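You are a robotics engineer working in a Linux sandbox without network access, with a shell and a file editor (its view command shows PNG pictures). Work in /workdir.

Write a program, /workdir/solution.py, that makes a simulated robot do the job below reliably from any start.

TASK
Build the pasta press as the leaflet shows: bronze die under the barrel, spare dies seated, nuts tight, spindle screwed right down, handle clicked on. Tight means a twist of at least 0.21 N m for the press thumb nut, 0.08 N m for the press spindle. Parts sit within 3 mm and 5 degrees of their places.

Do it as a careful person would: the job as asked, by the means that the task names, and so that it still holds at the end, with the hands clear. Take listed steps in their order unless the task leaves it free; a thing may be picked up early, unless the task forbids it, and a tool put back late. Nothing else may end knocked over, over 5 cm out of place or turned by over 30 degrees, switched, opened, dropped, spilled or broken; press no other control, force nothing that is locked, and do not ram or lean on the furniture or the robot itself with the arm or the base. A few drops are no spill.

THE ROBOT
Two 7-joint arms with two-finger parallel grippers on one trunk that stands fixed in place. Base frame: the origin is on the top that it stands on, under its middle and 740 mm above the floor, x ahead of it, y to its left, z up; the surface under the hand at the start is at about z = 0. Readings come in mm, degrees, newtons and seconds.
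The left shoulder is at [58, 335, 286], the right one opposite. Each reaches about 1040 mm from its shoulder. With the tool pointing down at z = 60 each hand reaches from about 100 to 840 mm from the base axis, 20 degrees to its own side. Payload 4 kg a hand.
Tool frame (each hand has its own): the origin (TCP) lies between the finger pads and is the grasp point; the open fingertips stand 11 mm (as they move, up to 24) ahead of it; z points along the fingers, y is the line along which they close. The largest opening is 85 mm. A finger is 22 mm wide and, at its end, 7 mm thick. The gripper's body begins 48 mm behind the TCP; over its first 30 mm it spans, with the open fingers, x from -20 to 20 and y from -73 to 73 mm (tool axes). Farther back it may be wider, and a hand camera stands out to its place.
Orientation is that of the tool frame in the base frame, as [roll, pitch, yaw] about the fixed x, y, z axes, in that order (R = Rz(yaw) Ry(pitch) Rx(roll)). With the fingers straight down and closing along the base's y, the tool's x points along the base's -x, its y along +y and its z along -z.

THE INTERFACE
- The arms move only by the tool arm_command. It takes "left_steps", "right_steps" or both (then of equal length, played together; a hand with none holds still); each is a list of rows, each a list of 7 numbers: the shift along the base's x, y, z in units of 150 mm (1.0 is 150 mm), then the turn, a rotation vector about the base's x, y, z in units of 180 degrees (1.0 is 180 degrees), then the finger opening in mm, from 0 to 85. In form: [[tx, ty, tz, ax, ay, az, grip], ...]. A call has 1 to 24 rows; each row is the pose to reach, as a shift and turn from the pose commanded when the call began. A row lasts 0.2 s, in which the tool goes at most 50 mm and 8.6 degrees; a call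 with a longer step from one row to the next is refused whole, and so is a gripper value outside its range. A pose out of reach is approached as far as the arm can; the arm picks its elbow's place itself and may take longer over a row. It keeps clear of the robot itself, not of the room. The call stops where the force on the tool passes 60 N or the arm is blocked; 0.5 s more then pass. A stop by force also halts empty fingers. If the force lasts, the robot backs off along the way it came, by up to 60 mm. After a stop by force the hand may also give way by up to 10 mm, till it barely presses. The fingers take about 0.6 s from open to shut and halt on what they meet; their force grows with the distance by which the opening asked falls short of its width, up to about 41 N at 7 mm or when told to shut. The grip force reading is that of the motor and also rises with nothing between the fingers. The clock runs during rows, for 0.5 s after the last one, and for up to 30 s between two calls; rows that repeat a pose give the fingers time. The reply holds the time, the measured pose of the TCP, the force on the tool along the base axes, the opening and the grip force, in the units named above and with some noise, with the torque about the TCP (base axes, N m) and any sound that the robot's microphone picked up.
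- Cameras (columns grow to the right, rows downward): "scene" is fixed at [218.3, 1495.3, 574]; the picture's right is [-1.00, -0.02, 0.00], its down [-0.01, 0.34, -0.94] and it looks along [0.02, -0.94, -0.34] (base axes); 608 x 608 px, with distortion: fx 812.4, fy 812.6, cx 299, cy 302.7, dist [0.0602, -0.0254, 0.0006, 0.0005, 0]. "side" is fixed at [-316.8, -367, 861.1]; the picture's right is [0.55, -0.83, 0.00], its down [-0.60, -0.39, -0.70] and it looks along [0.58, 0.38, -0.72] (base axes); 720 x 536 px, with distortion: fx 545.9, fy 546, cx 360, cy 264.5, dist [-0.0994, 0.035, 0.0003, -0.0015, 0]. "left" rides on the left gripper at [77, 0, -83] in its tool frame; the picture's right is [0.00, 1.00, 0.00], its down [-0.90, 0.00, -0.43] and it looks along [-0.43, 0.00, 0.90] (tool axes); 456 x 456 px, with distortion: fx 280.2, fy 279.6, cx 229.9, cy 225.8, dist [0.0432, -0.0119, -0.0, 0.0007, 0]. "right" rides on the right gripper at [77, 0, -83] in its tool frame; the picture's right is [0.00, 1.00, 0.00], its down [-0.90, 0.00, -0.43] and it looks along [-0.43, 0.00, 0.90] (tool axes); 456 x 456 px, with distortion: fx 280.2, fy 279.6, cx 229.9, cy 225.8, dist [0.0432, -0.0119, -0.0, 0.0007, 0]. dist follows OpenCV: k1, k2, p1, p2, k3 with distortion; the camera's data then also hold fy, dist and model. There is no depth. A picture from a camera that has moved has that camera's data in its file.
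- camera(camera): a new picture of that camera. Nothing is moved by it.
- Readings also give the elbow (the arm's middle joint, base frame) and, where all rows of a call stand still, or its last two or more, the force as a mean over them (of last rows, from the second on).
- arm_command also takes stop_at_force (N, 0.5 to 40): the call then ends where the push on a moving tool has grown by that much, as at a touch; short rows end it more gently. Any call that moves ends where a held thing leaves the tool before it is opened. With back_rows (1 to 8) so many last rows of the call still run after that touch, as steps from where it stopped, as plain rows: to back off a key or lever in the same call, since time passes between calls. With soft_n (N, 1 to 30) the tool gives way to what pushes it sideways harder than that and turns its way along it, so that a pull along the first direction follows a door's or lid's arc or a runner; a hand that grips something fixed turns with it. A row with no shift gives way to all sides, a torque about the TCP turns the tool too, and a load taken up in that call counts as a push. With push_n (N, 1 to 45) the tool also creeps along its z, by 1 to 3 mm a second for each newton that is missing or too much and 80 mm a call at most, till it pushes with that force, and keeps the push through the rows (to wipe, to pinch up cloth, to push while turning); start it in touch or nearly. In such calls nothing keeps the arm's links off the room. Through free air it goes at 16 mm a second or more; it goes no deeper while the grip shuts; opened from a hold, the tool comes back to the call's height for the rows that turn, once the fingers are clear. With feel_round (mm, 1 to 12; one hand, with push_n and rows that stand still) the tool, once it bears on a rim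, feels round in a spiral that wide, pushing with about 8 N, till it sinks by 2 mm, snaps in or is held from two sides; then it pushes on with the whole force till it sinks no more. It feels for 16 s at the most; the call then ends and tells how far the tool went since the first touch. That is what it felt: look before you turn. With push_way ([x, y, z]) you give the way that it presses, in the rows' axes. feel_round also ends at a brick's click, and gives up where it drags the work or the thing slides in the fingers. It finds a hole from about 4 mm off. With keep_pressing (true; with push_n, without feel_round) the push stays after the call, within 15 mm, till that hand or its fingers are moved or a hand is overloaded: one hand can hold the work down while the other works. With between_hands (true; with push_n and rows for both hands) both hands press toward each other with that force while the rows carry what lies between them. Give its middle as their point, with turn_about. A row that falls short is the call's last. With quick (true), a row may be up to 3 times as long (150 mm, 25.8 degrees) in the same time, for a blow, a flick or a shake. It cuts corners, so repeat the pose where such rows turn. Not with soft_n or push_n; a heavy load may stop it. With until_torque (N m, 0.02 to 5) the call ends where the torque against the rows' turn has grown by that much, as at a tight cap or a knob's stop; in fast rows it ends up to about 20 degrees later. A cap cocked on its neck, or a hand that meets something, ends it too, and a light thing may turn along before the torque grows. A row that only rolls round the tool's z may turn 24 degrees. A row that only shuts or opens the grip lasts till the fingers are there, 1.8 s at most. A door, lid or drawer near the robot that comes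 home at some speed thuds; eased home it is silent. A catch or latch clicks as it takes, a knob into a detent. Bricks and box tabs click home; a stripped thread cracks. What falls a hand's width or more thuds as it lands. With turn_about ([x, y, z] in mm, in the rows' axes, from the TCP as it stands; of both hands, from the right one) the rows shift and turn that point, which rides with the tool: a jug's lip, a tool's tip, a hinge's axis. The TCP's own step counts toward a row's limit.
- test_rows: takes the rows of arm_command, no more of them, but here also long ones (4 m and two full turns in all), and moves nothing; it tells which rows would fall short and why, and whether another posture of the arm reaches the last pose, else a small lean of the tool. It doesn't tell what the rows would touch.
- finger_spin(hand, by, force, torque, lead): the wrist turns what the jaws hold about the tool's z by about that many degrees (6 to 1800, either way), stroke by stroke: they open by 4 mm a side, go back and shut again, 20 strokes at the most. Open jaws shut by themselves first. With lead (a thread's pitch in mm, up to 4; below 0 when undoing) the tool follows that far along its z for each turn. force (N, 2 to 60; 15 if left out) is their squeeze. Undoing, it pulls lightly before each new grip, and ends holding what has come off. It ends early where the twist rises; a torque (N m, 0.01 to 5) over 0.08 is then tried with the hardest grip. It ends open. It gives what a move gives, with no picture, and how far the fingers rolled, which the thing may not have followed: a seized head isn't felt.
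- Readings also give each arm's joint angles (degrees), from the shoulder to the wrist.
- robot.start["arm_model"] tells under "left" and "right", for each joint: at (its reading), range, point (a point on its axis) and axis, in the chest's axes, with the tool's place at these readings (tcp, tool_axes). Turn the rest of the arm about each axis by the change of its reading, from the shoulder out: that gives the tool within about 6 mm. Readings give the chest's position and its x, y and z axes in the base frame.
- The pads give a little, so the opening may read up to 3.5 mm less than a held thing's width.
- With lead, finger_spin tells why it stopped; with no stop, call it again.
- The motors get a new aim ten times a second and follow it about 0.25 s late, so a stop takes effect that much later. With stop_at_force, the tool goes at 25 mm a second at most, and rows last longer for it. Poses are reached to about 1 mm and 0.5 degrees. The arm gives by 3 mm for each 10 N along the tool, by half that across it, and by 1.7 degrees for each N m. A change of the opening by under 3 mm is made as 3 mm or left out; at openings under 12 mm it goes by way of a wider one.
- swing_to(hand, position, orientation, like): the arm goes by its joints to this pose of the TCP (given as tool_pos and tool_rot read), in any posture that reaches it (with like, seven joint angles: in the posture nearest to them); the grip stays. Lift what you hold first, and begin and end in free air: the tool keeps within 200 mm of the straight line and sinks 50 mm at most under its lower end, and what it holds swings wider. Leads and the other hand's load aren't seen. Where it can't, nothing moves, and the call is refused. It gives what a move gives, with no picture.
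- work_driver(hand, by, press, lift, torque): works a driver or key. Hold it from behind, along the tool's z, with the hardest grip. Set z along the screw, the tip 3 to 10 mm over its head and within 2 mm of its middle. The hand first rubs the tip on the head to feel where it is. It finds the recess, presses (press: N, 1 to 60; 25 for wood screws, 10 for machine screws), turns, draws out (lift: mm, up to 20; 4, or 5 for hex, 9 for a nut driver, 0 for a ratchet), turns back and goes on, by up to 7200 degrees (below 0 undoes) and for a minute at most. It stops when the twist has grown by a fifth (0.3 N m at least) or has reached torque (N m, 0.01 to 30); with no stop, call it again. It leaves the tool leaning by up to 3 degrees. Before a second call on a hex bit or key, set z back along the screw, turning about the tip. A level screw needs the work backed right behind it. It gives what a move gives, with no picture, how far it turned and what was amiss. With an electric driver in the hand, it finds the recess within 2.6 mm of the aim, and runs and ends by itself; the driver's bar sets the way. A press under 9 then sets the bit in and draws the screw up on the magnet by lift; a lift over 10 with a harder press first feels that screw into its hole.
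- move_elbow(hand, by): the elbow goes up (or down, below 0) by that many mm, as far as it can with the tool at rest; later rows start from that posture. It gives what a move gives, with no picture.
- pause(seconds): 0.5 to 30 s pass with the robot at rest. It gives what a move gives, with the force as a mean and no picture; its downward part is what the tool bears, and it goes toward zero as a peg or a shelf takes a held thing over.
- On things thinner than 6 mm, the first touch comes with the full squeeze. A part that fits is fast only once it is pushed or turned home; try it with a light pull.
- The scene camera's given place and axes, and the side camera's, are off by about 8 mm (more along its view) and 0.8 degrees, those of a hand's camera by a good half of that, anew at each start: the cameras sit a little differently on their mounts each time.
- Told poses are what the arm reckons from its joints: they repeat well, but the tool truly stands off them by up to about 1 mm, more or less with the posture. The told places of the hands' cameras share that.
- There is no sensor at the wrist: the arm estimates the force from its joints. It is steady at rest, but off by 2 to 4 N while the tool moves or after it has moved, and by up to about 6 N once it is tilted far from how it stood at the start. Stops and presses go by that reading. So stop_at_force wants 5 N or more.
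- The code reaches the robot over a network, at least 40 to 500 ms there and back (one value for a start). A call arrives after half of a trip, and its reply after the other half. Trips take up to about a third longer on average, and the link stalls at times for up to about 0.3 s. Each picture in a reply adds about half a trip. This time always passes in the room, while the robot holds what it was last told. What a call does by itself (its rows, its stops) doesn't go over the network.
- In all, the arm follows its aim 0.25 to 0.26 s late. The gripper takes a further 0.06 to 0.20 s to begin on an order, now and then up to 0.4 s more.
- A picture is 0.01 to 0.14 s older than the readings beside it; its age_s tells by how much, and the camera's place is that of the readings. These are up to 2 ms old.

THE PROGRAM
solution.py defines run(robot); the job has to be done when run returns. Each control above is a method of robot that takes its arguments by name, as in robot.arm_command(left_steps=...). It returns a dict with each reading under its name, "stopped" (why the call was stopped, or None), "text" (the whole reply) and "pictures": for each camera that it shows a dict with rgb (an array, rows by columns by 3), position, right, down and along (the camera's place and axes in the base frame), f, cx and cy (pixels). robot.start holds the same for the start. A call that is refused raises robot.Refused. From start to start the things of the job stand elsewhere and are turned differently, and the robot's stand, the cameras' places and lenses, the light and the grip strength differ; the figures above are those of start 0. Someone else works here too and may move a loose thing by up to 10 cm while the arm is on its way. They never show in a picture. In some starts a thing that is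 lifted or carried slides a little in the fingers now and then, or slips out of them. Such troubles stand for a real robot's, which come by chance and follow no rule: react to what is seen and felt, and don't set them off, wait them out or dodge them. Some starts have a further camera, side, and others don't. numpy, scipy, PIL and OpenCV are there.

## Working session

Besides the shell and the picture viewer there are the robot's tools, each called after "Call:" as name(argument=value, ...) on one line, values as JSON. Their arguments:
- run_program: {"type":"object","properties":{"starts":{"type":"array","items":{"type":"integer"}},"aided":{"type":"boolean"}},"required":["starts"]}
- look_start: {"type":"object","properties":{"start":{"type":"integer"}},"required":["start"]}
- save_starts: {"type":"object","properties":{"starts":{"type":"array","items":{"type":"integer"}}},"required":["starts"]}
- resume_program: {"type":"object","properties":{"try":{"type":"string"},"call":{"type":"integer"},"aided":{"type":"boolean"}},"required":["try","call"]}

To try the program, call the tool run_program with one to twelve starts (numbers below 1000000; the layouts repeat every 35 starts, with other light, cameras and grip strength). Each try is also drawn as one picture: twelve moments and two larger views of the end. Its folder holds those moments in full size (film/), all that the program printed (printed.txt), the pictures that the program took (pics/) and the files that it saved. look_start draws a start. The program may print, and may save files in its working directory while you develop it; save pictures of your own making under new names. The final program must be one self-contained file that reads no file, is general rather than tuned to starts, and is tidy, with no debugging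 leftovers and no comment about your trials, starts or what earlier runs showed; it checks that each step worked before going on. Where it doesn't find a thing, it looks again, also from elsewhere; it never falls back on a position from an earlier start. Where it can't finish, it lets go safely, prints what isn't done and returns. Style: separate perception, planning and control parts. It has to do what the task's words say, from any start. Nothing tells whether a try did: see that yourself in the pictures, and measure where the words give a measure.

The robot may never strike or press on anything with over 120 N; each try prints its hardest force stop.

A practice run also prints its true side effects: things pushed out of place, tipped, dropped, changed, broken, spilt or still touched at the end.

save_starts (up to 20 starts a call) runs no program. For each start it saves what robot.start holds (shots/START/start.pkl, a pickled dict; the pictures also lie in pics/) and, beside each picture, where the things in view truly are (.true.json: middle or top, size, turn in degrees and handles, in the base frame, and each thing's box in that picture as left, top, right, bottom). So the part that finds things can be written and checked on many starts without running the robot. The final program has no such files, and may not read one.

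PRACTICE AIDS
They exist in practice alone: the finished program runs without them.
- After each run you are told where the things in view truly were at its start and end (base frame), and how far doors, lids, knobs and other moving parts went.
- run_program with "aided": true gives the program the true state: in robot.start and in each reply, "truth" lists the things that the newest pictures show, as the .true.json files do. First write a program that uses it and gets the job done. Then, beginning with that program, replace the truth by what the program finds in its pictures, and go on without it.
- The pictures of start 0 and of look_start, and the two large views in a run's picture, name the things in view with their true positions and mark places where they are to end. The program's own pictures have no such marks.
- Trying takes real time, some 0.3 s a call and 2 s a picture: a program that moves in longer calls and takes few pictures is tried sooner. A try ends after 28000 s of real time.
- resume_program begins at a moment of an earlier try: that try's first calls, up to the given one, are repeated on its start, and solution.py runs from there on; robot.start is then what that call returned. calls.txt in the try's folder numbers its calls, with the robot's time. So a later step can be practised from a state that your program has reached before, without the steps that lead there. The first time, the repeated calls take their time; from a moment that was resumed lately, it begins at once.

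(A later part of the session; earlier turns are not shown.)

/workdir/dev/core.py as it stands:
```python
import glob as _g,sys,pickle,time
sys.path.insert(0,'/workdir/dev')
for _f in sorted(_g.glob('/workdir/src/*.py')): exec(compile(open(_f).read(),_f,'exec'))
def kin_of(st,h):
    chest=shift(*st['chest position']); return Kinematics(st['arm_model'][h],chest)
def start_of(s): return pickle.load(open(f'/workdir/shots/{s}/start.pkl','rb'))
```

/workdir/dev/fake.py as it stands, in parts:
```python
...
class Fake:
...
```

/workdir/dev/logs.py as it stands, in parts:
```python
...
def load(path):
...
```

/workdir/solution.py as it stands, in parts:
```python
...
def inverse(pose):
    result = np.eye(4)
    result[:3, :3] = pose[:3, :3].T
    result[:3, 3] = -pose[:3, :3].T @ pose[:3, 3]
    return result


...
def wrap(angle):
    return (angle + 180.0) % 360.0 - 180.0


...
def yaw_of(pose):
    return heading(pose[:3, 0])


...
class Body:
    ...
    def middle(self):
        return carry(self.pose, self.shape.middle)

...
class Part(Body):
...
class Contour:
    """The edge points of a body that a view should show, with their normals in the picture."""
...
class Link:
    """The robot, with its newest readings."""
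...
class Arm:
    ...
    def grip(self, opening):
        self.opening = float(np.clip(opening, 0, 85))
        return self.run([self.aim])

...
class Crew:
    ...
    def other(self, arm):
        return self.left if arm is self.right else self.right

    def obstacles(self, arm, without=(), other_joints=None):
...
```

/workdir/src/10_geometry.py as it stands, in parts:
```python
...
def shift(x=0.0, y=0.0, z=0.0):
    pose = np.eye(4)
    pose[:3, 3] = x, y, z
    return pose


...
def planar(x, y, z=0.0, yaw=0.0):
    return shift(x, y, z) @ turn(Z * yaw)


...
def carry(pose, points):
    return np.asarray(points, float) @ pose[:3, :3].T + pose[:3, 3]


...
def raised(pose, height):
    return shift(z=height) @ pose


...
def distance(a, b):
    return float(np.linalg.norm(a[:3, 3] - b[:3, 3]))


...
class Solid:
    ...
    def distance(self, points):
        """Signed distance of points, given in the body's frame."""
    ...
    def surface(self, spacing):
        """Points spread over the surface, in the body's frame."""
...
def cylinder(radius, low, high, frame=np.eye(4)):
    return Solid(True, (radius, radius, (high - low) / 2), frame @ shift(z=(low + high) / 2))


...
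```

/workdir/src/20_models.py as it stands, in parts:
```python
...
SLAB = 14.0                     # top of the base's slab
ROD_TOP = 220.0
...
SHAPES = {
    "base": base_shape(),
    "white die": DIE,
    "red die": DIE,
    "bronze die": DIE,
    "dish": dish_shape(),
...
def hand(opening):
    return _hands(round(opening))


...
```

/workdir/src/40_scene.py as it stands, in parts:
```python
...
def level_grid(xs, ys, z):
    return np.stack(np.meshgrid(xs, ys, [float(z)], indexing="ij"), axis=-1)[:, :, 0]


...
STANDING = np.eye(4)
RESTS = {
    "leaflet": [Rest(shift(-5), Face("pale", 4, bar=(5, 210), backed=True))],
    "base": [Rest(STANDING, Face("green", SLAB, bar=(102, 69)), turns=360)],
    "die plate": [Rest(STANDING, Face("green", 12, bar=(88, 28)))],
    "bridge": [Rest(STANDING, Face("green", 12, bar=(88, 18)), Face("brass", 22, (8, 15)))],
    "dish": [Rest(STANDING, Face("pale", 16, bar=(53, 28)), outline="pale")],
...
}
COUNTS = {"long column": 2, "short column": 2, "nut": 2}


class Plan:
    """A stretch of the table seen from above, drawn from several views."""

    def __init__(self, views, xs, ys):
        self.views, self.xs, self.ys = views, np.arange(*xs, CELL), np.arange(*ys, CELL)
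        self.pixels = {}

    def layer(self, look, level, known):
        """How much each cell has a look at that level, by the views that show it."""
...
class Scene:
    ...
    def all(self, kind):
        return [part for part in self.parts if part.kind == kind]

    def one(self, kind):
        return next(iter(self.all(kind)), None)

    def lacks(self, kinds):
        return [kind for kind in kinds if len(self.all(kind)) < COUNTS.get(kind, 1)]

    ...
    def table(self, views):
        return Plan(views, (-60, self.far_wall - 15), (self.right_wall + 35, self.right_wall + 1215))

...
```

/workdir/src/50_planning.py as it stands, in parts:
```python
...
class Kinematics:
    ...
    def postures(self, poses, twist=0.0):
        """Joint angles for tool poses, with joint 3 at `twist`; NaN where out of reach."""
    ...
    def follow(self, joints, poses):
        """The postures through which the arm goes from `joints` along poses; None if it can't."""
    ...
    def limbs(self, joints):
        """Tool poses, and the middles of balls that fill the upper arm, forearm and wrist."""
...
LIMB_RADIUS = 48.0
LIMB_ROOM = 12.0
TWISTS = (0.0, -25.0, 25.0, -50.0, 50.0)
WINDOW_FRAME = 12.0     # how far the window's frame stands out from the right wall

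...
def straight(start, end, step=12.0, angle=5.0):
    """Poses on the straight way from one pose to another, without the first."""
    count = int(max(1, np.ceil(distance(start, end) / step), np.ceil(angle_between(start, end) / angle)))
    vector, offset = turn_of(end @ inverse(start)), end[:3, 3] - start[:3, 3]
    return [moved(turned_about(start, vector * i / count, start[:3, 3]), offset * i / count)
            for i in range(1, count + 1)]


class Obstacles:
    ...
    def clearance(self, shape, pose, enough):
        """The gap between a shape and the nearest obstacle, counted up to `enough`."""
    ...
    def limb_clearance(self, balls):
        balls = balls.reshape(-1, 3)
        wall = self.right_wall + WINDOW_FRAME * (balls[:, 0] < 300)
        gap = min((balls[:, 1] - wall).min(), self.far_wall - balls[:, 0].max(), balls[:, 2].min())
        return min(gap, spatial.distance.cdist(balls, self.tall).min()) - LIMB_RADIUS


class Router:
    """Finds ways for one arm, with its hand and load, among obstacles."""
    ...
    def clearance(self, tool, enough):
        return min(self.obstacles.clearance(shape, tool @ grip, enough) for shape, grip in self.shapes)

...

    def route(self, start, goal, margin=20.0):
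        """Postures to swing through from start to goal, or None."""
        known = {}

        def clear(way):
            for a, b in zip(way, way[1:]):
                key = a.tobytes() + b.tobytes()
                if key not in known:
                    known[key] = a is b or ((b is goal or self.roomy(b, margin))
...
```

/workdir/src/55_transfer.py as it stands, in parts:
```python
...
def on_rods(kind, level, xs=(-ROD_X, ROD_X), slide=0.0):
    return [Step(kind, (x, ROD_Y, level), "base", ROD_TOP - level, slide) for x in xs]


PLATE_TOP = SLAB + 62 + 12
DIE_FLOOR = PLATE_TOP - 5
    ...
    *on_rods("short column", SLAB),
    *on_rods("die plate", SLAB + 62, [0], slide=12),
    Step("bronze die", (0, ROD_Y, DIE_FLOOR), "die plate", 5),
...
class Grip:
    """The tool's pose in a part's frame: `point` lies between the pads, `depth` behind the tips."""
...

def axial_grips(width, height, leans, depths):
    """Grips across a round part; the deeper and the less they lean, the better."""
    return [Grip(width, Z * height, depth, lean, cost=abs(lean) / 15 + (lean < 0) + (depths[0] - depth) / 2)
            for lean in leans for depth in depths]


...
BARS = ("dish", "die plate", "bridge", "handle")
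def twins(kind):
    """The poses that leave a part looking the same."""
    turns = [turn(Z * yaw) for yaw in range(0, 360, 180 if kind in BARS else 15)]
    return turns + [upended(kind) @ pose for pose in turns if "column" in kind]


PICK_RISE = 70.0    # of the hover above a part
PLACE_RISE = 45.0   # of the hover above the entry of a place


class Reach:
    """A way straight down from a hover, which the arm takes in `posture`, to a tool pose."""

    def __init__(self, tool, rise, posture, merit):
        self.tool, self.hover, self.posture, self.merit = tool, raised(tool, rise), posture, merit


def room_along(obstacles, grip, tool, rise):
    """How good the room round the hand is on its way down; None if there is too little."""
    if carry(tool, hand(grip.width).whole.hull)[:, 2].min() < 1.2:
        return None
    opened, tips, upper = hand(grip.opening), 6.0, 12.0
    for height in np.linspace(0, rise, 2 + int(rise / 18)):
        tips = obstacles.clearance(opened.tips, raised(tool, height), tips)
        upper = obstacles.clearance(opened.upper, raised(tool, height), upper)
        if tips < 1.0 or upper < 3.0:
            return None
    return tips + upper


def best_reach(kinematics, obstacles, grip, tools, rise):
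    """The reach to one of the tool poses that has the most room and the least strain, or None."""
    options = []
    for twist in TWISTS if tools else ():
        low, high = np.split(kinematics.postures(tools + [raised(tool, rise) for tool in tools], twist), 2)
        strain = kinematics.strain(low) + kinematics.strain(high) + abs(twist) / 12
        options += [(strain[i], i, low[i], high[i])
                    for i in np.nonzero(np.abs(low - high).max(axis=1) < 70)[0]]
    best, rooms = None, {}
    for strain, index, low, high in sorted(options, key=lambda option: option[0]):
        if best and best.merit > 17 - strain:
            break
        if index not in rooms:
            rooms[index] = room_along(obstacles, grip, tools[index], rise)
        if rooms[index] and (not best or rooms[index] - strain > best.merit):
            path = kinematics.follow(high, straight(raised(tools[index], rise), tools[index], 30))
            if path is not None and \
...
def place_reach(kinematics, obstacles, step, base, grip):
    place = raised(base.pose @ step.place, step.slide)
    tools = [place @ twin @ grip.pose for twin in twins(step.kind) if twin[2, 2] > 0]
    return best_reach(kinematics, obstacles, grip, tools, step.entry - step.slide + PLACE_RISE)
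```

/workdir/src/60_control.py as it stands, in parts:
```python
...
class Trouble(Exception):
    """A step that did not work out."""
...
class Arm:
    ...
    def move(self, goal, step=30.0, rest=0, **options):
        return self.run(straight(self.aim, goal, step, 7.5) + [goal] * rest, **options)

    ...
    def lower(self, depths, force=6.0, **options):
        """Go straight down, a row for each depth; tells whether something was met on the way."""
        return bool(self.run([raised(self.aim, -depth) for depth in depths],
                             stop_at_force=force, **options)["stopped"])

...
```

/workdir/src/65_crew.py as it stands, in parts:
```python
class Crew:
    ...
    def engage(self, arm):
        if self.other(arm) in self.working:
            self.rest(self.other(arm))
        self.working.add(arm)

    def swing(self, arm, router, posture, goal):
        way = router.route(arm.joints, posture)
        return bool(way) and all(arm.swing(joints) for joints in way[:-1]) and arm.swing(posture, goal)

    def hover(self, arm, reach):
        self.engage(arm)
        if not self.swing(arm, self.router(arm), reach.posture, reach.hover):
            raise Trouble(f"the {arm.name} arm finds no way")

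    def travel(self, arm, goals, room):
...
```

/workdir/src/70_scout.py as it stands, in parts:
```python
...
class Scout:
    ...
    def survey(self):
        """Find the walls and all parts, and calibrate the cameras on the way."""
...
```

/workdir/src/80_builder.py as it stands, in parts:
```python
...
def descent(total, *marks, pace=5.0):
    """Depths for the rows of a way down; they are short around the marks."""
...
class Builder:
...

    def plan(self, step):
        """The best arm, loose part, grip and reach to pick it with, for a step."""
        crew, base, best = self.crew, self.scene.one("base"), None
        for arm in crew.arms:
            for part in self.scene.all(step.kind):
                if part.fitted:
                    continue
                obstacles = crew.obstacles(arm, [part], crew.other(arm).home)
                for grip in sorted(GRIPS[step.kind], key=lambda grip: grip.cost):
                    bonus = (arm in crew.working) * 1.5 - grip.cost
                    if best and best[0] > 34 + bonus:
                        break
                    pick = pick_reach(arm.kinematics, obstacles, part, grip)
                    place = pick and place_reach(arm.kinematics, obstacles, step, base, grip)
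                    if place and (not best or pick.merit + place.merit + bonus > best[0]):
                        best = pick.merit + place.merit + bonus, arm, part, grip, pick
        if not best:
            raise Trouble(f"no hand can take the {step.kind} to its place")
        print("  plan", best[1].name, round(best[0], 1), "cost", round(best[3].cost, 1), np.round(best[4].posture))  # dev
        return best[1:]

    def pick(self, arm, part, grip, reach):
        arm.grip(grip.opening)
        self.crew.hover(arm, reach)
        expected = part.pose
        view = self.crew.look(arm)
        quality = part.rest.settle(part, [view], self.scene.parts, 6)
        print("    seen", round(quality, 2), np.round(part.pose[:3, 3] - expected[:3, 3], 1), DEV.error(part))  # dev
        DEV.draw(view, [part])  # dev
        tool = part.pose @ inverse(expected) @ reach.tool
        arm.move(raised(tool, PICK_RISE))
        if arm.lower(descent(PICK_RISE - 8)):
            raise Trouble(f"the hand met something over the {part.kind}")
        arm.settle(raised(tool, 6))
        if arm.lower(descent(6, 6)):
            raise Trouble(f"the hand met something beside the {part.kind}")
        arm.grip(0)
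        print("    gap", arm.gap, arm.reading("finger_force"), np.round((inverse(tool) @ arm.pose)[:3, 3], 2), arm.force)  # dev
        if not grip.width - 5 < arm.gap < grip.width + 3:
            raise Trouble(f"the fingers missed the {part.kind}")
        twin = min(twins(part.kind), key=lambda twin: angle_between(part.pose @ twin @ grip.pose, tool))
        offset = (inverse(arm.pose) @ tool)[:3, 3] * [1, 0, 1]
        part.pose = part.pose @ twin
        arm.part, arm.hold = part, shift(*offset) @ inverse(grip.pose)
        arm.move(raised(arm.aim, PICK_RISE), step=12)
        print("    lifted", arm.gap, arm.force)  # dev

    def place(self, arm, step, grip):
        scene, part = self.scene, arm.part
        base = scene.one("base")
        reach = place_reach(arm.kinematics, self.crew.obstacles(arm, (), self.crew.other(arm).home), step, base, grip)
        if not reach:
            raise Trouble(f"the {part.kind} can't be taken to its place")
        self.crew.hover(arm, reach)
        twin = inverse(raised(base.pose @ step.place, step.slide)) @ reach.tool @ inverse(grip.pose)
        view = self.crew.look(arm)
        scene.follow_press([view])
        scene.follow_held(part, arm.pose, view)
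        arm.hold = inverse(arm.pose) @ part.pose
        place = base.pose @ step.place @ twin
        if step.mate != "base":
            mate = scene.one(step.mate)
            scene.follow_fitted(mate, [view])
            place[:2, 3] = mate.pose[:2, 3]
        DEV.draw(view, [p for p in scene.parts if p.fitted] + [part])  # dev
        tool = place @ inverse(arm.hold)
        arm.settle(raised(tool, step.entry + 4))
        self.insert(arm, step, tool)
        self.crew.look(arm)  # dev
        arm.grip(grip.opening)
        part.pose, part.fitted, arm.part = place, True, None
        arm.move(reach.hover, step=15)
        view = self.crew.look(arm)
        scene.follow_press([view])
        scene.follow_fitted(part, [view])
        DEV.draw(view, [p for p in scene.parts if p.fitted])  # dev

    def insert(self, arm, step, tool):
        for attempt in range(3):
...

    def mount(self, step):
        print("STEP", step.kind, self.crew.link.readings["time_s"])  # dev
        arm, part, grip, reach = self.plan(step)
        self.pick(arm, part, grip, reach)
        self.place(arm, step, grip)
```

```bash
cd /workdir && cat > dev/hooks.py <<'E'
import pickle, time, traceback, os, base64, zlib
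class DEV:
    NAMES={'pasta press base':'base','catch dish':'dish','short press column':'short column','long press column':'long column','press barrel':'barrel','press piston':'piston','press bridge':'bridge','press thumb nut':'nut','press spindle':'spindle'}
    truth=[]; n=0; calls=0; log=[]; crew=None
    @staticmethod
    def snap(crew,arm,view):
        r=crew.link.readings; DEV.truth=r.get('truth') or []; DEV.n+=1
        if isinstance(DEV.truth,dict): DEV.truth=DEV.truth.get('things',[])
        DEV.log.append(dict(n=DEV.n,call=DEV.calls,hand=arm.name,picture=r['pictures'][arm.name],truth=DEV.truth,hold=arm.hold if arm.part else None,held=crew.scene.parts.index(arm.part) if arm.part else None,
            readings={k:v for k,v in r.items() if k not in('pictures','text','truth','arm_model')},parts=DEV.parts(crew.scene),mount=(arm.mount.correction,arm.mount.wood)))
    @staticmethod
    def parts(scene): return [(p.kind,p.pose,p.fitted,RESTS[p.kind].index(p.rest) if p.rest else None) for p in scene.parts]
    @staticmethod
    def error(part):
        T=[t for t in DEV.truth if DEV.NAMES.get(t['name'],t['name'])==part.kind]
        if not T: return ''
        t=min(T,key=lambda t:np.linalg.norm(part.middle-t['centre']))
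        s='err'+str(np.round(part.middle-t['centre'],1))
        if part.kind in BARS+('base',): s+=' yaw%.1f'%(wrap(2*(yaw_of(part.pose)-t['yaw']))/2)
        if t['tilt']: s+=' tilt%s'%t['tilt']
        return s
    @staticmethod
    def draw(v,bodies,scale=2):
        im=cv2.resize(v.image.clip(0,255).astype(np.uint8),None,fx=scale,fy=scale,interpolation=cv2.INTER_CUBIC)
        bodies=list(bodies)+[p for p in DEV.crew.scene.all('base') if len(bodies)>1 and p not in bodies]
        for b in bodies:
            c=Contour(b,v,[o for o in bodies if o is not b])
            for p in c.pixels if len(c) else []:
                q=((p+.5)*scale-.5).round().astype(int); im[q[1]:q[1]+2,q[0]:q[0]+2]=(255,0,255)
        cv2.imwrite('ov%03d.jpg'%DEV.n,im[...,::-1])
    @staticmethod
    def start(robot,RESUME=None):
        call=Link.call
        def counted(self,control,**a):
            DEV.calls+=1
            r=call(self,control,**a)
            if r.get('sounds') or r.get('sound'): print('    SOUND',DEV.calls,r.get('sounds') or r.get('sound'))
            if r.get('stopped') and 'stop_at_force' not in a: print('    STOP',DEV.calls,control,r['stopped'])
            return r
        Link.call=counted
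        if RESUME:
            S=pickle.loads(zlib.decompress(base64.b64decode(RESUME)))
            now=dict(robot.start); robot.start={**S['start'],**{k:v for k,v in now.items() if k!='pictures'}}
            for p in robot.start['pictures'].values(): p['rgb']=np.full((456,456,3),100,np.uint8)
        b=Builder(robot); DEV.crew=b.crew
        if RESUME:
            DEV.calls,DEV.n=S['calls'],S['n']; b.scene.right_wall,b.scene.far_wall=S['walls']
            for k,pose,fitted,rest in S['parts']:
                p=Part(k,pose); p.fitted=fitted; p.rest=None if rest is None else RESTS[k][rest]; b.scene.parts.append(p)
            for a in b.crew.arms: a.mount.correction,a.mount.wood,a.home,a.camera=S[a.name]
            b.crew.working={a for a in b.crew.arms if a.name in S['working']}
        return b,(S['step'] if RESUME else None)
    @staticmethod
    def save(b,step):
        st={k:v for k,v in b.crew.link.robot.start.items() if k not in('text','truth')}
        st['pictures']={h:{k:v for k,v in st['pictures'][h].items() if k!='rgb'} for h in('left','right')}
        S=dict(start=st,calls=DEV.calls,n=DEV.n,step=step,walls=(b.scene.right_wall,b.scene.far_wall),parts=DEV.parts(b.scene),working=[a.name for a in b.crew.working])
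        for a in b.crew.arms: S[a.name]=(a.mount.correction,a.mount.wood,a.home,a.camera)
        pickle.dump(S,open('state%02d.pkl'%step,'wb'))
    @staticmethod
    def end(robot):
        pickle.dump(dict(log=DEV.log,start=robot.start),open('log.pkl','wb'))
E
cat > dev/build.py <<'E'
"""build.py RUNFILE [STATEFILE] [NAME=VALUE...] -> dev build;  build.py final -> the final program"""
import glob,sys,base64,zlib,pickle
src=''.join(open(f).read() for f in sorted(glob.glob('/workdir/src/*.py')))
if sys.argv[1]=='final':
    src=''.join(l for l in src.splitlines(True) if not l.rstrip().endswith('# dev'))
else:
    src+='\n\n'+open('/workdir/dev/hooks.py').read()+'\nRESUME=None\nLAST=99\n'
    for a in sys.argv[2:]:
        if '=' in a: src+=a+'\n'
        else:
            raw=open(a,'rb').read(); S=pickle.loads(raw); print('resume at call',S['calls'],'step',S['step'])
            src+='RESUME=%r\n'%base64.b64encode(zlib.compress(raw))
    src+=open(sys.argv[1]).read()
open('/workdir/solution.py','w').write(src)
E
cat > dev/run_a.py <<'E'
def run(robot):
    b,first=DEV.start(robot,RESUME)
    try:
        if first is None:
            b.scout.survey(); first=0
            b.crew.rest(b.crew.left)
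            print([(p.kind,p.middle.round().tolist()) for p in b.scene.parts if p.kind in('handle','rack','leaflet')])
        for i in range(first,min(LAST+1,len(STEPS))):
            DEV.save(b,i)
            b.mount(STEPS[i])
        DEV.save(b,i+1)
    except Exception: traceback.print_exc(file=__import__('sys').stdout)
    finally: DEV.end(robot)
E
cat > dev/plan_all.py <<'E'
# planning only, on the scenes found in the logs: can every step be planned and routed?
exec(open('/workdir/dev/core.py').read()); exec(open('/workdir/dev/fake.py').read())
class DEV:
    snap=draw=staticmethod(lambda *a:None); error=staticmethod(lambda p:'')
import io,contextlib
def dry(s):
    parts,rw,fw=pickle.load(open(f'/workdir/dev/scene{s}.pkl','rb'))
    b=Builder(Fake(s)); sc=b.scene; sc.parts=[Part(*p) for p in parts]; sc.right_wall,sc.far_wall=rw,fw
    out=[];t=time.time()
    for a in b.crew.arms: b.crew.rest(a)
    for st in STEPS:
        try:
            with contextlib.redirect_stdout(io.StringIO()): arm,part,grip,reach=b.plan(st)
            arm.grip(grip.opening); b.crew.hover(arm,reach); arm.grip(grip.width)
            arm.part,arm.hold=part,inverse(grip.pose)
            r2=place_reach(arm.kinematics,b.crew.obstacles(arm,(),b.crew.other(arm).home),st,sc.one('base'),grip)
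            b.crew.hover(arm,r2); arm.grip(grip.opening)
            out.append(f"{st.kind[:3]}:{arm.name[0]}{reach.merit:.0f}/{r2.merit:.0f}"+(f"c{grip.cost:.0f}" if grip.cost else ''))
        except Trouble as e:
            out.append(f"**{st.kind}: {e}**"); part=[p for p in sc.all(st.kind) if not p.fitted][0]
        part.pose=sc.one('base').pose@st.place; part.fitted=True
        for a in b.crew.arms: a.part=None
    print(s,'%.0fs'%(time.time()-t),len(b.crew.link.robot.log),' '.join(out),flush=True)
if __name__=='__main__':
    from multiprocessing import Pool
    with Pool(2) as P: P.map(dry,[int(a) for a in sys.argv[1:]],1)
E
OMP_NUM_THREADS=1 timeout 550 python3 dev/plan_all.py 0 2 3 4 5 6 7 10 24
```

```text
0 9s 41 whi:r18/18 red:l18/14 **dish: no hand can take the dish to its place** sho:l17/16c3 sho:l17/17c3 **die plate: no hand can take the die plate to its place** bro:l18/10 bar:l18/18c3 pis:r18/16 lon:r17/17c3 lon:r17/17c3 bri:l18/17 nut:l18/15 nut:l17/17 spi:l16/17 han:l18/18
2 17s 44 whi:l18/17 **red die: no hand can take the red die to its place** **dish: the left arm finds no way** sho:l17/17c3 sho:l17/17c3 **die plate: no hand can take the die plate to its place** **bronze die: no hand can take the bronze die to its place** bar:l15/18 pis:l18/17 lon:r18/15 lon:r18/15 bri:l16/18 nut:l18/17 nut:l18/17 spi:r16/15c8 han:l18/18
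4 10s 43 whi:l18/18 **red die: no hand can take the red die to its place** **dish: no hand can take the dish to its place** sho:l17/17c3 sho:l17/17c3 **die plate: no hand can take the die plate to its place** **bronze die: the left arm finds no way** bar:l18/18 **piston: no hand can take the piston to its place** lon:l17/17c3 lon:l17/17c3 bri:l18/18 nut:l18/17 nut:l18/17 spi:l13/17c8 han:l18/18
3 23s 35 whi:r14/18 red:l18/16 **dish: the left arm finds no way** sho:l17/16c3 sho:l17/17c3 **die plate: no hand can take the die plate to its place** bro:l18/14 **barrel: the left arm finds no way** **piston: the left arm finds no way** lon:l18/13 lon:l18/15 bri:l13/17 nut:l18/16 nut:l18/17 spi:l17/17c5 han:l18/18
5 24s 40 whi:l18/15 **red die: no hand can take the red die to its place** **dish: the left arm finds no way** **short column: the left arm finds no way** **short column: the left arm finds no way** **die plate: no hand can take the die plate to its place** **bronze die: the left arm finds no way** **barrel: the left arm finds no way** pis:r16/17 lon:r18/14 lon:r18/15 bri:r18/18 nut:l18/17 nut:l18/17 spi:l17/17c3 han:l18/18
6 25s 48 **white die: the right arm finds no way** **red die: the right arm finds no way** **dish: no hand can take the dish to its place** sho:r17/17c3 sho:r17/17c3 **die plate: no hand can take the die plate to its place** bro:l17/14 **barrel: the left arm finds no way** pis:l18/16 lon:l18/14 lon:l18/15 bri:r16/18 nut:l18/17 nut:l18/17 spi:l17/17c3 han:l18/18
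7 21s 56 whi:l18/18 red:l18/16 **dish: the left arm finds no way** sho:l18/17c3 sho:l17/17c3 **die plate: no hand can take the die plate to its place** **bronze die: no hand can take the bronze die to its place** bar:r18/17 pis:l15/17 lon:l17/17c3 lon:r18/15 bri:r18/18 **nut: the left arm finds no way** nut:l18/17 spi:l18/15c5 han:l18/18
10 22s 59 **white die: the left arm finds no way** red:r13/18 **dish: the right arm finds no way** sho:r18/17c3 sho:r17/17c3 **die plate: no hand can take the die plate to its place** bro:l18/16 bar:l18/13c3 pis:l18/17 lon:l17/17c3 lon:l17/17c3 bri:r18/18 nut:l18/17 nut:l18/17 spi:l14/17c8 han:l18/18
24 18s 52 whi:l18/12 **red die: no hand can take the red die to its place** dis:l18/8 **short column: the left arm finds no way** **short column: the left arm finds no way** **die plate: no hand can take the die plate to its place** **bronze die: the left arm finds no way** bar:l15/18 pis:l18/17 lon:l18/14 lon:l18/15 bri:r15/18 nut:l18/17 nut:l18/17 spi:r11/14c8 han:l18/18/workdir/src/65_crew.py:45: UserWarning: Gimbal lock detected. Setting third angle to zero since it is not possible to uniquely determine all angles.
  if not self.swing(arm, self.router(arm), reach.posture, reach.hover):
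/workdir/src/60_control.py:30: UserWarning: Gimbal lock detected. Setting third angle to zero since it is not possible to uniquely determine all angles.
  reply = getattr(self.robot, control)(**arguments)
/workdir/src/65_crew.py:41: UserWarning: Gimbal lock detected. Setting third angle to zero since it is not possible to uniquely determine all angles.
  return bool(way) and all(arm.swing(joints) for joints in way[:-1]) and arm.swing(posture, goal)
```

```bash
cd /workdir && cat > dev/t12.py <<'E'
exec(open('/workdir/dev/plan_all.py').read().split('def dry')[0])
for a in sys.argv[1:]:
    s,i=map(int,a.split(':'))
    parts,rw,fw=pickle.load(open(f'/workdir/dev/scene{s}.pkl','rb'))
    b=Builder(Fake(s)); sc=b.scene; sc.parts=[Part(*p) for p in parts]; sc.right_wall,sc.far_wall=rw,fw; base=sc.one('base')
    for ar in b.crew.arms: b.crew.rest(ar)
    for st in STEPS[:i]:
        part=[p for p in sc.all(st.kind) if not p.fitted][0]; part.pose=base.pose@st.place; part.fitted=True
    st=STEPS[i]; part=[p for p in sc.all(st.kind) if not p.fitted][0]; print(a,st.kind,part.middle.round(),round(yaw_of(part.pose)),'base',base.middle.round(),round(yaw_of(base.pose)))
    for arm in b.crew.arms:
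        ob=b.crew.obstacles(arm,[part],b.crew.other(arm).home); grip=GRIPS[st.kind][0]; H=hand(grip.opening)
        for nm,P in(('pick',part.pose),('place',raised(base.pose@st.place,st.slide))):
            T=[P@t@grip.pose for t in twins(st.kind)][::2 if st.kind not in BARS else 1]
            J=arm.kinematics.postures(T)
            print(' ',arm.name,nm,' '.join('%d/%d/%s'%(min(ob.clearance(H.tips,raised(t,h),9) for h in range(0,70,10)),min(ob.clearance(H.upper,raised(t,h),20) for h in range(0,70,10)),'x' if np.isnan(j[0]) else '%d'%ob.limb_clearance(arm.kinematics.limbs(j)[1])) for t,j in zip(T,J)))
E
python3 dev/t12.py 2:1 4:1 5:1 24:1 0:2 4:2 0:5 2:6 7:6 4:8
```

```text
2:1 red die [ 175. -384.    8.] -90 base [291.  24. 110.] -13
  left pick 9/15/-10 9/7/-10 9/7/-10 9/7/-10 9/15/-10 9/7/-10 9/-1/x 9/-14/-10 9/-14/-10 9/-14/-10 9/-11/-10 9/7/-10
  left place 9/7/58 9/-4/58 9/-15/58 9/-15/58 9/2/58 9/0/x 9/7/58 9/20/58 9/7/58 9/6/58 9/20/58 9/0/58
  right pick 9/15/x 9/7/x 9/7/x 9/7/x 9/15/x 9/7/x 9/-1/x 9/-14/x 9/-14/x 9/-14/x 9/-11/x 9/7/x
  right place 9/7/58 9/-4/58 9/-15/58 9/-15/58 9/2/58 9/0/58 9/7/58 9/20/58 9/7/x 9/6/58 9/20/58 9/0/58
4:1 red die [  97. -221.    8.] -90 base [249.  -6. 110.] 104
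  left pick 9/-15/-2 9/-14/-2 9/-3/-2 7/0/-2 9/2/-2 9/2/-2 9/2/x 9/2/-2 9/0/-2 7/-7/-2 9/-14/-2 9/-15/-2
  left place 9/7/58 9/-4/x 9/-15/58 9/-15/58 9/2/58 9/0/58 9/7/58 9/20/58 9/7/58 9/6/58 9/20/58 9/0/58
  right pick 9/-15/x 9/-14/x 9/-3/x 7/0/x 9/2/x 9/2/x 9/2/x 9/2/x 9/0/x 7/-7/x 9/-14/x 9/-15/x
  right place 9/7/58 9/-4/58 9/-15/58 9/-15/58 9/2/58 9/0/58 9/7/58 9/20/58 9/7/58 9/6/58 9/20/58 9/0/58
5:1 red die [ 140. -254.    8.] -90 base [332.  38. 110.] -90
  left pick 9/-14/-8 9/-8/-8 9/-4/-8 9/-2/-8 9/-2/-8 9/-2/-8 9/-2/x 9/-3/-8 9/-10/-8 9/-14/-8 9/-15/-7 9/-15/-8
  left place 9/7/58 9/-4/58 9/-15/58 9/-15/58 9/2/58 9/0/58 9/7/58 9/20/x 9/7/58 9/6/58 9/20/58 9/0/58
  right pick 9/-14/x 9/-8/x 9/-4/x 9/-2/x 9/-2/x 9/-2/x 9/-2/x 9/-3/x 9/-10/x 9/-14/x 9/-15/x 9/-15/x
  right place 9/7/58 9/-4/58 9/-15/58 9/-15/58 9/2/58 9/0/58 9/7/58 9/20/58 9/7/58 9/6/58 9/20/58 9/0/x
24:1 red die [ 151. -266.    8.] -90 base [272.  85. 110.] -86
  left pick 9/-14/-6 9/-6/-6 9/-1/-6 9/-1/-7 9/-1/-7 9/-1/-7 9/-1/x 9/-6/-7 9/-14/-7 9/-15/-6 9/-15/-6 9/-15/-6
  left place 9/7/58 9/-4/58 9/-15/58 9/-15/58 9/2/58 9/0/58 9/7/58 9/20/x 9/7/58 9/6/58 9/20/58 9/0/58
  right pick 9/-14/x 9/-6/x 9/-1/x 9/-1/x 9/-1/x 9/-1/x 9/-1/x 9/-6/x 9/-14/x 9/-15/x 9/-15/x 9/-15/x
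  right place 9/7/58 9/-4/58 9/-15/58 9/-15/58 9/2/58 9/0/58 9/7/58 9/20/58 9/7/58 9/6/58 9/20/58 9/0/x
0:2 dish [450. 555.  12.] 22 base [278. 236. 110.] 12
  left pick 9/20/201 9/20/x
  left place 7/3/x 5/2/52
  right pick 9/20/x 9/20/x
  right place 7/3/52 5/2/52
4:2 dish [415. 113.  12.] 2 base [249.  -6. 110.] 104
  left pick 9/20/162 9/20/182
  left place 7/2/x 5/2/52
  right pick 9/20/162 9/20/182
  right place 7/2/52 5/2/52
0:5 die plate [335. 417.   6.] 35 base [278. 236. 110.] 12
  left pick 9/20/114 9/20/94
  left place 9/0/109 9/0/x
  right pick 9/20/x 9/20/x
  right place 9/0/109 9/0/91
2:6 bronze die [ 129. -239.    8.] -90 base [291.  24. 110.] -13
  left pick 9/-14/-3 9/-11/-3 9/-3/-3 9/2/-3 9/2/-3 9/2/-3 9/2/x 9/1/-3 9/-3/-3 9/-14/-3 9/-15/-3 9/-15/-3
  left place 4/-9/118 4/15/118 4/18/118 4/-2/118 4/18/118 4/15/x 4/-9/118 4/15/118 4/18/118 4/-2/118 4/18/118 4/15/118
  right pick 9/-14/x 9/-11/x 9/-3/x 9/2/x 9/2/x 9/2/x 9/2/x 9/1/x 9/-3/x 9/-14/x 9/-15/x 9/-15/x
  right place 4/-9/118 4/15/118 4/18/118 4/-2/118 4/18/118 4/15/118 4/-9/118 4/15/118 4/18/x 4/-2/118 4/18/118 4/15/118
7:6 bronze die [  87. -240.    8.] -90 base [214. -25. 110.] 96
  left pick 9/-17/-23 9/-17/-23 4/-17/-23 6/-17/-23 9/-17/-23 9/-17/-23 9/-17/x 9/-17/-23 4/-17/-23 6/-17/-23 9/-17/-23 9/-17/-23
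  left place 4/-9/118 4/15/118 4/18/118 4/-2/118 4/18/118 4/15/118 4/-9/118 4/15/118 4/18/118 4/-2/118 4/18/118 4/15/118
  right pick 9/-17/x 9/-17/x 4/-17/x 6/-17/x 9/-17/x 9/-17/x 9/-17/x 9/-17/x 4/-17/x 6/-17/x 9/-17/x 9/-17/x
  right place 4/-9/118 4/15/118 4/18/118 4/-2/118 4/18/118 4/15/x 4/-9/118 4/15/118 4/18/118 4/-2/118 4/18/118 4/15/118
4:8 piston [ 193. -425.   38.] -90 base [249.  -6. 110.] 104
  left pick 9/4/x 9/4/x 9/10/x 9/20/x 9/20/x 9/20/x 9/17/x 9/2/x 9/-4/x 9/4/x 9/20/x 9/5/x
  left place 4/20/x 4/20/181 4/20/181 4/10/181 4/20/181 4/20/181 4/20/181 4/20/181 4/20/181 4/10/181 4/20/181 4/20/181
  right pick 9/20/x 9/20/x 9/20/x 9/20/x 9/20/x 9/20/x 9/17/x 9/2/x 9/-4/x 9/4/x 9/20/x 9/20/x
  right place 4/20/181 4/20/181 4/20/181 4/10/181 4/20/181 4/20/x 4/20/181 4/20/181 4/20/181 4/10/181 4/20/181 4/20/181
```

```bash
cd /workdir && cat > dev/t13.py <<'E'
exec(open('/workdir/dev/core.py').read())
rods=np.concatenate([cylinder(4,SLAB,ROD_TOP,shift(s*72,0)).surface(1.5) for s in(-1,1)])
def gap(T,op): return min(hand(op).upper.distance(carry(inverse(raised(T,h)),rods)).min() for h in range(0,140,6))
for lean in(-30,-20,-15,-10,-5,0,5,10):
    row=[]
    for sx in(-30,-20,-10,0,10,15,20,25,30,35):
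        g=Grip(56,(sx,0,3+11*abs(np.sin(np.radians(lean)))),0,lean)
        sl=next((s for s in range(0,80,2) if gap(shift(z=76+s)@g.pose,70)>=4),-1); row.append(sl)
    print('plate',lean,row)
for lean in(-10,-5,0,5,10):
    print('dish',lean,[round(gap(shift(z=14)@Grip(3,(sx,26.5,8),0,lean).pose,20),1) for sx in(-40,-35,-30,-26,-22,-15,-10,0,10,20)])
E
python3 dev/t13.py
```

```text
plate -30 [-1, -1, 76, 68, 74, 76, -1, -1, -1, -1]
plate -20 [-1, 64, 58, 62, 66, 66, 66, 64, 50, 36]
plate -15 [74, 52, 56, 58, 60, 60, 50, 32, 20, 20]
plate -10 [48, 50, 52, 54, 52, 28, 26, 24, 24, 22]
plate -5 [46, 48, 48, 48, 32, 30, 28, 26, 14, 12]
plate 0 [44, 46, 44, 40, 36, 32, 18, 16, 26, 26]
plate 5 [52, 52, 46, 40, 22, 26, 30, 30, 28, 28]
plate 10 [60, 56, 48, 28, 32, 32, 32, 32, 40, 68]
dish -10 [np.float64(-19.4), np.float64(-19.4), np.float64(-18.6), np.float64(-17.3), np.float64(-15.6), np.float64(-11.7), np.float64(-8.4), np.float64(-0.8), np.float64(0.9), np.float64(-7.7)]
dish -5 [np.float64(-15.7), np.float64(-13.0), np.float64(-9.8), np.float64(-7.0), np.float64(-4.0), np.float64(1.6), np.float64(5.5), np.float64(-4.0), np.float64(-10.8), np.float64(-12.4)]
dish 0 [np.float64(-4.4), np.float64(-0.5), np.float64(3.7), np.float64(5.5), np.float64(3.0), np.float64(-4.0), np.float64(-8.8), np.float64(-11.5), np.float64(-16.0), np.float64(-16.0)]
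dish 5 [np.float64(4.2), np.float64(-0.6), np.float64(-5.2), np.float64(-8.7), np.float64(-10.8), np.float64(-11.5), np.float64(-13.6), np.float64(-16.0), np.float64(-15.8), np.float64(-10.9)]
dish 10 [np.float64(-9.4), np.float64(-11.3), np.float64(-11.5), np.float64(-12.8), np.float64(-15.8), np.float64(-16.0), np.float64(-16.0), np.float64(-15.4), np.float64(-8.4), np.float64(-14.6)]
```

```bash
cd /workdir && python3 - <<'E'
f='src/55_transfer.py'
s=open(f).read()
i=s.index('def axial_grips'); j=s.index('BARS = ')
s=s[:i]+'''def leaning_grips(width, height, leans, depths, aside=0.0):
    """Grips across a round part, either way round; the deeper and the less they lean, the better."""
    return [Grip(width, (-side * aside, 0, height), depth, side * lean,
                 cost=lean / 15 + (side < 0) + (depths[0] - depth) / 2)
            for lean in leans for side in (1, -1) for depth in depths]


SIDEWAYS = (40, 50, 65, 80, 90)
SLIGHTLY = (15, 28, 40)
GRIPS = {
    **dict.fromkeys(DIES, [Grip(40, Z * 7)]),
    "dish": [Grip(3, (-11, side * 26.5, 9), lean=-5, play=17) for side in (1, -1)],
    "short column": leaning_grips(20, 48, SIDEWAYS, (12, 6, 1)),
    "die plate": [Grip(56, (19, 0, 4))],
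    "barrel": [Grip(46, Z * 38)],
    "piston": [Grip(18, Z * 58)],
    "long column": [Grip(16, Z * 78)],
    "bridge": [Grip(36, Z * 3)],
    "nut": [Grip(28, Z * 3)],
    "spindle": [Grip(28, Z * 66)] + leaning_grips(28, 75, SIDEWAYS, (10, 6, 3)),
    "handle": [Grip(28, Z * 8)],
}
# Further grips, which only serve to stand a part up or to put it where there is more room.
SHIFTING_GRIPS = {
    **dict.fromkeys(DIES, leaning_grips(40, 10, SLIGHTLY, (4, 1))),
    "dish": [Grip(56, Z * 12, 3, lean, cost=abs(lean) / 15) for lean in (0, 20, -20, 35, -35)],
    "short column": [Grip(20, Z * 40)] + leaning_grips(20, 48, SLIGHTLY[:2], (10,)),
    "die plate": [Grip(56, Z * 7, 1, lean, cost=abs(lean) / 15) for lean in (0, 20, -20)],
    "barrel": leaning_grips(46, 46, SLIGHTLY + SIDEWAYS[1:], (12, 6)),
    "piston": leaning_grips(18, 48, SLIGHTLY + SIDEWAYS[1:], (10, 5, 0)),
    "long column": leaning_grips(16, 80, SLIGHTLY + SIDEWAYS[1:], (6, 0, -2)),
    "bridge": [Grip(36, Z * 7, 1, lean, cost=abs(lean) / 15) for lean in (20, -20)],
    "nut": leaning_grips(28, 10, SLIGHTLY, (4, 1)),
    "spindle": [],
    "handle": leaning_grips(28, 18, SLIGHTLY, (8,)),
}
'''+s[j:]
s=s.replace('on_rods("die plate", SLAB + 62, [0], slide=12)','on_rods("die plate", SLAB + 62, [0], slide=15)')
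s=s.replace('''def leaning_grips(width, height, leans, depths, aside=0.0):''','def leaning_grips(width, height, leans, depths):').replace('(-side * aside, 0, height)','Z * height')
s=s.replace('PLATE_TOP = SLAB','DIES = ("white die", "red die", "bronze die")\nPLATE_TOP = SLAB')
i=s.index('PICK_RISE = ')
s=s[:i]+'''PICK_RISE = 70.0    # of the hover above a part
PLACE_RISE = 45.0   # of the hover above the entry of a place


class Reach:
    """A way straight down to a tool pose: from `top`, taken in `posture`, by way of a hover."""

    def __init__(self, tool, rise, posture, merit):
        self.tool, self.posture, self.merit = tool, posture, merit
        self.top = self.hover = raised(tool, rise)


class Reacher:
    """Finds the ways straight down on which one arm takes or leaves a part."""

    def __init__(self, kinematics, obstacles, kind):
        self.kinematics, self.obstacles, self.kind = kinematics, obstacles, kind

    def room(self, grip, tool, heights):
        """How good the room round the hand is at heights above a pose; None if it is too little."""
        opened, tips, upper = hand(grip.opening), 6.0, 12.0
        for height in heights:
            tips = self.obstacles.clearance(opened.tips, raised(tool, height), tips)
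            upper = self.obstacles.clearance(opened.upper, raised(tool, height), upper)
            if tips < 1.0 or upper < 3.0:
                return None
        return tips + upper

    def postures(self, start, poses):
        path = self.kinematics.follow(start, poses)
        if path is not None and self.obstacles.limb_clearance(self.kinematics.limbs(path)[1]) > LIMB_ROOM:
            return path
        return None

    def heighten(self, reach, grip):
        """Begin a reach where the hand and the part are well clear of everything."""
        router = Router(self.kinematics, self.obstacles, grip.opening, (SHAPES[self.kind], inverse(grip.pose)))
        for height in range(0, 240, 20):
            top = raised(reach.hover, height)
            if not self.room(grip, top, [0]):
                return
            if router.clearance(top, MARGIN) >= MARGIN:
                path = self.postures(reach.posture, straight(reach.hover, top, 30))
                if path is not None:
                    reach.top, reach.posture = top, path[-1]
                return

    def best(self, grip, tools, rise):
        """The reach to one of the tool poses with the most room and the least strain, or None."""
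        tools = [tool for tool in tools if carry(tool, hand(grip.width).whole.hull)[:, 2].min() > 1.2]
        hovers, options = [raised(tool, rise) for tool in tools], []
        for twist in TWISTS if tools else ():
            low, high = np.split(self.kinematics.postures(tools + hovers, twist), 2)
            strain = self.kinematics.strain(low) + self.kinematics.strain(high) + abs(twist) / 12
            options += [(strain[i], i, high[i]) for i in np.nonzero(np.abs(low - high).max(axis=1) < 70)[0]]
        best, rooms = None, {}
        for strain, i, posture in sorted(options, key=lambda option: option[0]):
            if best and best.merit > 17 - strain:
                break
            if i not in rooms:
                rooms[i] = self.room(grip, tools[i], np.linspace(0, rise, 2 + int(rise / 18)))
            if rooms[i] and (not best or rooms[i] - strain > best.merit) and \\
                    self.postures(posture, [hovers[i]] + straight(hovers[i], tools[i], 30)) is not None:
                best = Reach(tools[i], rise, posture, rooms[i] - strain)
        if best:
            self.heighten(best, grip)
        return best

    def to_part(self, grip, pose):
        """The reach to the part as it lies, or is to lie, on the table."""
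        tools = [pose @ twin @ grip.pose for twin in twins(self.kind)]
        return self.best(grip, [tool for tool in tools if abs(tool[2, 1]) < 0.1 and tool[2, 2] < -0.4],
                         PICK_RISE)

    def to_place(self, grip, step, base):
        place = raised(base.pose @ step.place, step.slide)
        tools = [place @ twin @ grip.pose for twin in twins(self.kind) if twin[2, 2] > 0]
        return self.best(grip, tools, step.entry - step.slide + PLACE_RISE)


def free_spots(scene, part):
    """Upright poses on the open table for a part, those with much room and near to it first."""
    grid = level_grid(np.arange(200, 560, 20), np.arange(scene.right_wall + 150, 450, 20), 0).reshape(-1, 3)
    others = np.concatenate([body.points for body in scene.bodies if body is not part])
    room = spatial.cKDTree(others[:, :2]).query(grid[:, :2])[0] - np.hypot(*part.shape.high[:2])
    from_feet = np.hypot(grid[:, 0] - 58, np.abs(grid[:, 1]) - 335)
    merit = np.minimum(room, 80) + np.minimum(from_feet, 300) / 2 - np.linalg.norm(grid - part.middle, axis=1) / 15
    chosen = []
    for index in np.argsort(-merit):
        if len(chosen) < 4 and room[index] > 25 and \\
                all(np.linalg.norm(grid[index] - spot) > 80 for spot in chosen):
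            chosen.append(grid[index])
    yaws = (60, 0, 120) if part.kind in BARS else (0,)
    return [planar(*spot, yaw_of(part.pose) + yaw) for spot in chosen for yaw in yaws]
'''
open(f,'w').write(s)
def sub(f,a,b,n=1):
    s=open(f).read(); assert a in s,(f,a); open(f,'w').write(s.replace(a,b,n))
sub('src/50_planning.py','LIMB_ROOM = 12.0\n','LIMB_ROOM = 12.0\nMARGIN = 20.0           # that the hand and its load keep on their way\n')
sub('src/50_planning.py','def route(self, start, goal, margin=20.0):','def route(self, start, goal, margin=MARGIN):')
sub('src/65_crew.py','''    def hover(self, arm, reach):
        self.engage(arm)
        if not self.swing(arm, self.router(arm), reach.posture, reach.hover):
            raise Trouble(f"the {arm.name} arm finds no way")
''','''    def reacher(self, arm, part):
        return Reacher(arm.kinematics, self.obstacles(arm, [part], self.other(arm).home), part.kind)

    def hover(self, arm, reach):
        self.engage(arm)
        if not self.swing(arm, self.router(arm), reach.posture, reach.top):
            raise Trouble(f"the {arm.name} arm finds no way")
        if reach.top is not reach.hover and arm.move(reach.hover, step=15)["stopped"]:
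            raise Trouble(f"the {arm.name} hand met something")
''')
f='src/80_builder.py'
s=open(f).read()
i=s.index('    def plan(self'); j=s.index('    def pick(self')
s=s[:i]+'''    def plan(self, kind, grips, onward):
        """The best arm, loose part, grip and reach to take a part from which `onward` has a reach."""
        best = None
        for arm, part in itertools.product(self.crew.arms, self.scene.loose(kind)):
            reacher = self.crew.reacher(arm, part)
            for grip in sorted(grips, key=lambda grip: grip.cost):
                bonus = (arm in self.crew.working) * 1.5 - grip.cost
                if best and best[0] > 34 + bonus:
                    break
                pick = reacher.to_part(grip, part.pose)
                place = pick and onward(reacher, grip, part)
                if place and (not best or pick.merit + place.merit + bonus > best[0]):
                    best = pick.merit + place.merit + bonus, arm, part, grip, pick
        if best: print("  plan", best[1].name, round(best[0], 1), "cost", round(best[3].cost, 1), np.round(best[4].posture))  # dev
        return best and best[1:]

    def to_place(self, step):
        return lambda reacher, grip, _: reacher.to_place(grip, step, self.scene.one("base"))

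    def to_free_spot(self, reacher, grip, part):
        return next(filter(None, (reacher.to_part(grip, spot) for spot in free_spots(self.scene, part))), None)

'''+s[j:]
s=s.replace('arm.move(raised(arm.aim, PICK_RISE), step=12)','arm.move(raised(arm.aim, reach.top[2, 3] - reach.tool[2, 3]), step=12)')
s=s.replace('place_reach(arm.kinematics, self.crew.obstacles(arm, (), self.crew.other(arm).home), step, base, grip)','self.crew.reacher(arm, part).to_place(grip, step, base)')
s=s.replace('''        DEV.draw(view, [p for p in scene.parts if p.fitted])  # dev
''','''        DEV.draw(view, [p for p in scene.parts if p.fitted])  # dev
        arm.move(reach.top, step=20)
''')
s=s.replace('''        arm, part, grip, reach = self.plan(step)
        self.pick(arm, part, grip, reach)
''','''        plan = self.plan(step.kind, GRIPS[step.kind], self.to_place(step))
        if not plan:
            self.shift(step.kind)
            plan = self.plan(step.kind, GRIPS[step.kind], self.to_place(step))
        arm, part, grip, reach = plan
        self.pick(arm, part, grip, reach)
''')
s=s.replace('''    def mount(self, step):''','''    def put_down(self, arm, grip):
        """Stand the held part on a free spot of the table."""
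        part = arm.part
        reach = self.to_free_spot(self.crew.reacher(arm, part), grip, part)
        if not reach:
            raise Trouble(f"there is no free spot for the {part.kind}")
        self.crew.hover(arm, reach)
        arm.lower(descent(PICK_RISE + 4, PICK_RISE))
        part.pose, part.rest = reach.tool @ inverse(grip.pose), standing_rest(part.kind)
        arm.grip(grip.opening)
        arm.part = None
        arm.move(reach.top, step=15)

    def shift(self, kind):
        """Put a part that can't be taken to its place as it lies where it can."""
        plan = self.plan(kind, GRIPS[kind] + SHIFTING_GRIPS[kind], self.to_free_spot)
        if not plan:
            raise Trouble(f"no hand can take the {kind}")
        arm, part, grip, reach = plan
        self.pick(arm, part, grip, reach)
        self.put_down(arm, grip)

    def mount(self, step):''')
open(f,'w').write(s)
sub('src/40_scene.py','''    def lacks(self, kinds):''','''    def loose(self, kind):
        return [part for part in self.all(kind) if not part.fitted]

    def lacks(self, kinds):''')
sub('src/40_scene.py','''class Plan:''','''def standing_rest(kind):
    return next(rest for rest in RESTS[kind] if np.allclose(rest.pose, STANDING))


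class Plan:''')
sub('src/40_scene.py','"nut": 2}\n\n\n','"nut": 2}\n\n\n')
f='dev/plan_all.py'
s=open(f).read()
i=s.index('        try:'); j=s.index('        except Trouble')
s=s[:i]+'''        try:
            tag=''
            for rep in range(2):
                with contextlib.redirect_stdout(io.StringIO()):
                    plan=b.plan(st.kind,GRIPS[st.kind],b.to_place(st)); direct=bool(plan)
                    if not plan and not rep: plan=b.plan(st.kind,GRIPS[st.kind]+SHIFTING_GRIPS[st.kind],b.to_free_spot)
                if not plan: raise Trouble('no plan'+tag)
                arm,part,grip,reach=plan
                arm.grip(grip.opening); stage='pick'; b.crew.hover(arm,reach); arm.grip(grip.width); arm.move(reach.top)
                arm.part,arm.hold=part,inverse(grip.pose)
                r2=(b.to_place(st) if direct else b.to_free_spot)(b.crew.reacher(arm,part),grip,part)
                stage='place'; b.crew.hover(arm,r2); arm.grip(grip.opening); arm.move(r2.top); arm.part=None
                tag+=f"{arm.name[0]}{reach.merit:.0f}/{r2.merit:.0f}"+(f"c{grip.cost:.0f}" if grip.cost else '')
                if direct: break
                tag+='>>'; part.pose=r2.tool@inverse(grip.pose)
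            out.append(f"{st.kind[:3]}:{tag}")
'''+s[j:].replace('{st.kind}: {e}**','{st.kind}: {e} {stage}**')
s=s.replace("out=[];t=time.time()","out=[];t=time.time();stage=''").replace('import io,contextlib','import io,contextlib,warnings; warnings.simplefilter("ignore")')
open(f,'w').write(s)
E
OMP_NUM_THREADS=1 timeout 550 python3 dev/plan_all.py 0 2 3 4 5 6 7 10 24
```

```text
0 10s 52 whi:r18/18 red:l18/14 dis:l18/5 sho:l17/16c3 sho:l17/17c3 **die plate: no planl18/15c1>> place** bro:l18/10 bar:l17/18c2>>l15/15 pis:r18/16 lon:r18/13 lon:l18/14 bri:l18/17 nut:l18/15 nut:l17/17 spi:l16/17 han:l18/18
2 14s 74 whi:l18/17 red:l18/18c1>>r12/18 dis:l17/11 sho:l17/17c3 sho:l17/17c3 **die plate: no planr18/18>> place** bro:l18/18c1>>r18/16 bar:l15/18 pis:l18/17 lon:r18/15 lon:r18/15 bri:l16/18 nut:l18/17 nut:l18/17 spi:r16/15c8 han:l18/18
3 11s 52 whi:r14/18 red:l18/16 dis:l18/6 sho:l17/16c3 sho:l17/17c3 **die plate: no planl18/18c1>> place** bro:l18/14 bar:r18/18 pis:r17/17 lon:r18/14 lon:r18/14 bri:l13/17 nut:l18/16 nut:l18/17 spi:l17/17c5 han:l18/18
4 19s 64 whi:l18/18 red:l17/18c1>>l16/16 dis:r18/11 sho:r17/17c3 sho:r17/17c3 **die plate: no planr18/14c1>> place** **bronze die: the left arm finds no way place** bar:l18/18 **piston: the left arm finds no way pick** lon:r17/15 lon:r17/15 bri:l18/18 nut:l18/17 nut:l18/17 spi:l13/17c8 han:l18/18
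5 17s 73 whi:l18/15 red:l18/18c1>>r13/18 dis:l18/11 sho:l17/17c3 sho:l18/14c9 **die plate: no planl17/18c1>> place** bro:l18/16 bar:l11/18 pis:r16/17 lon:r18/14 lon:r18/15 bri:r18/18 nut:l18/17 nut:l18/17 spi:l17/17c3 han:l18/18
6 17s 63 whi:r17/18 red:r13/18 dis:r16/11 sho:r17/17c3 sho:r17/17c3 **die plate: no plan place** bro:l17/14 bar:l18/16 pis:l18/16 lon:l18/14 lon:l18/15 bri:r16/18 nut:l18/17 nut:l18/17 spi:l17/17c3 han:l18/18
7 15s 75 whi:l18/18 red:l18/16 dis:l18/9 sho:l18/17c3 sho:l17/17c3 **die plate: no planr18/16c1>> place** **bronze die: the left arm finds no way place** bar:r18/17 pis:l15/17 lon:r18/14 lon:r18/15 bri:r18/18 nut:l18/17 nut:l18/17 spi:l18/15c5 han:l18/18
10 14s 69 whi:l18/18 red:r13/18 dis:r18/11 sho:r18/17c3 sho:r17/17c3 **die plate: the right arm finds no way place** bro:l18/16 bar:l16/18c2>>l15/18 pis:l18/17 lon:r18/15 lon:r18/15 bri:r18/18 nut:l18/17 nut:l18/17 spi:l14/17c8 han:l18/18
24 17s 68 whi:l18/12 **red die: the left arm finds no way pick** dis:l18/11 sho:l16/17c3 sho:l16/17c3 **die plate: no planr18/18c1>> place** bro:l18/15 bar:l15/18 pis:l18/17 lon:l18/14 lon:l18/15 bri:r15/18 nut:l18/17 nut:l18/17 spi:r9/14c6 han:l18/18
```

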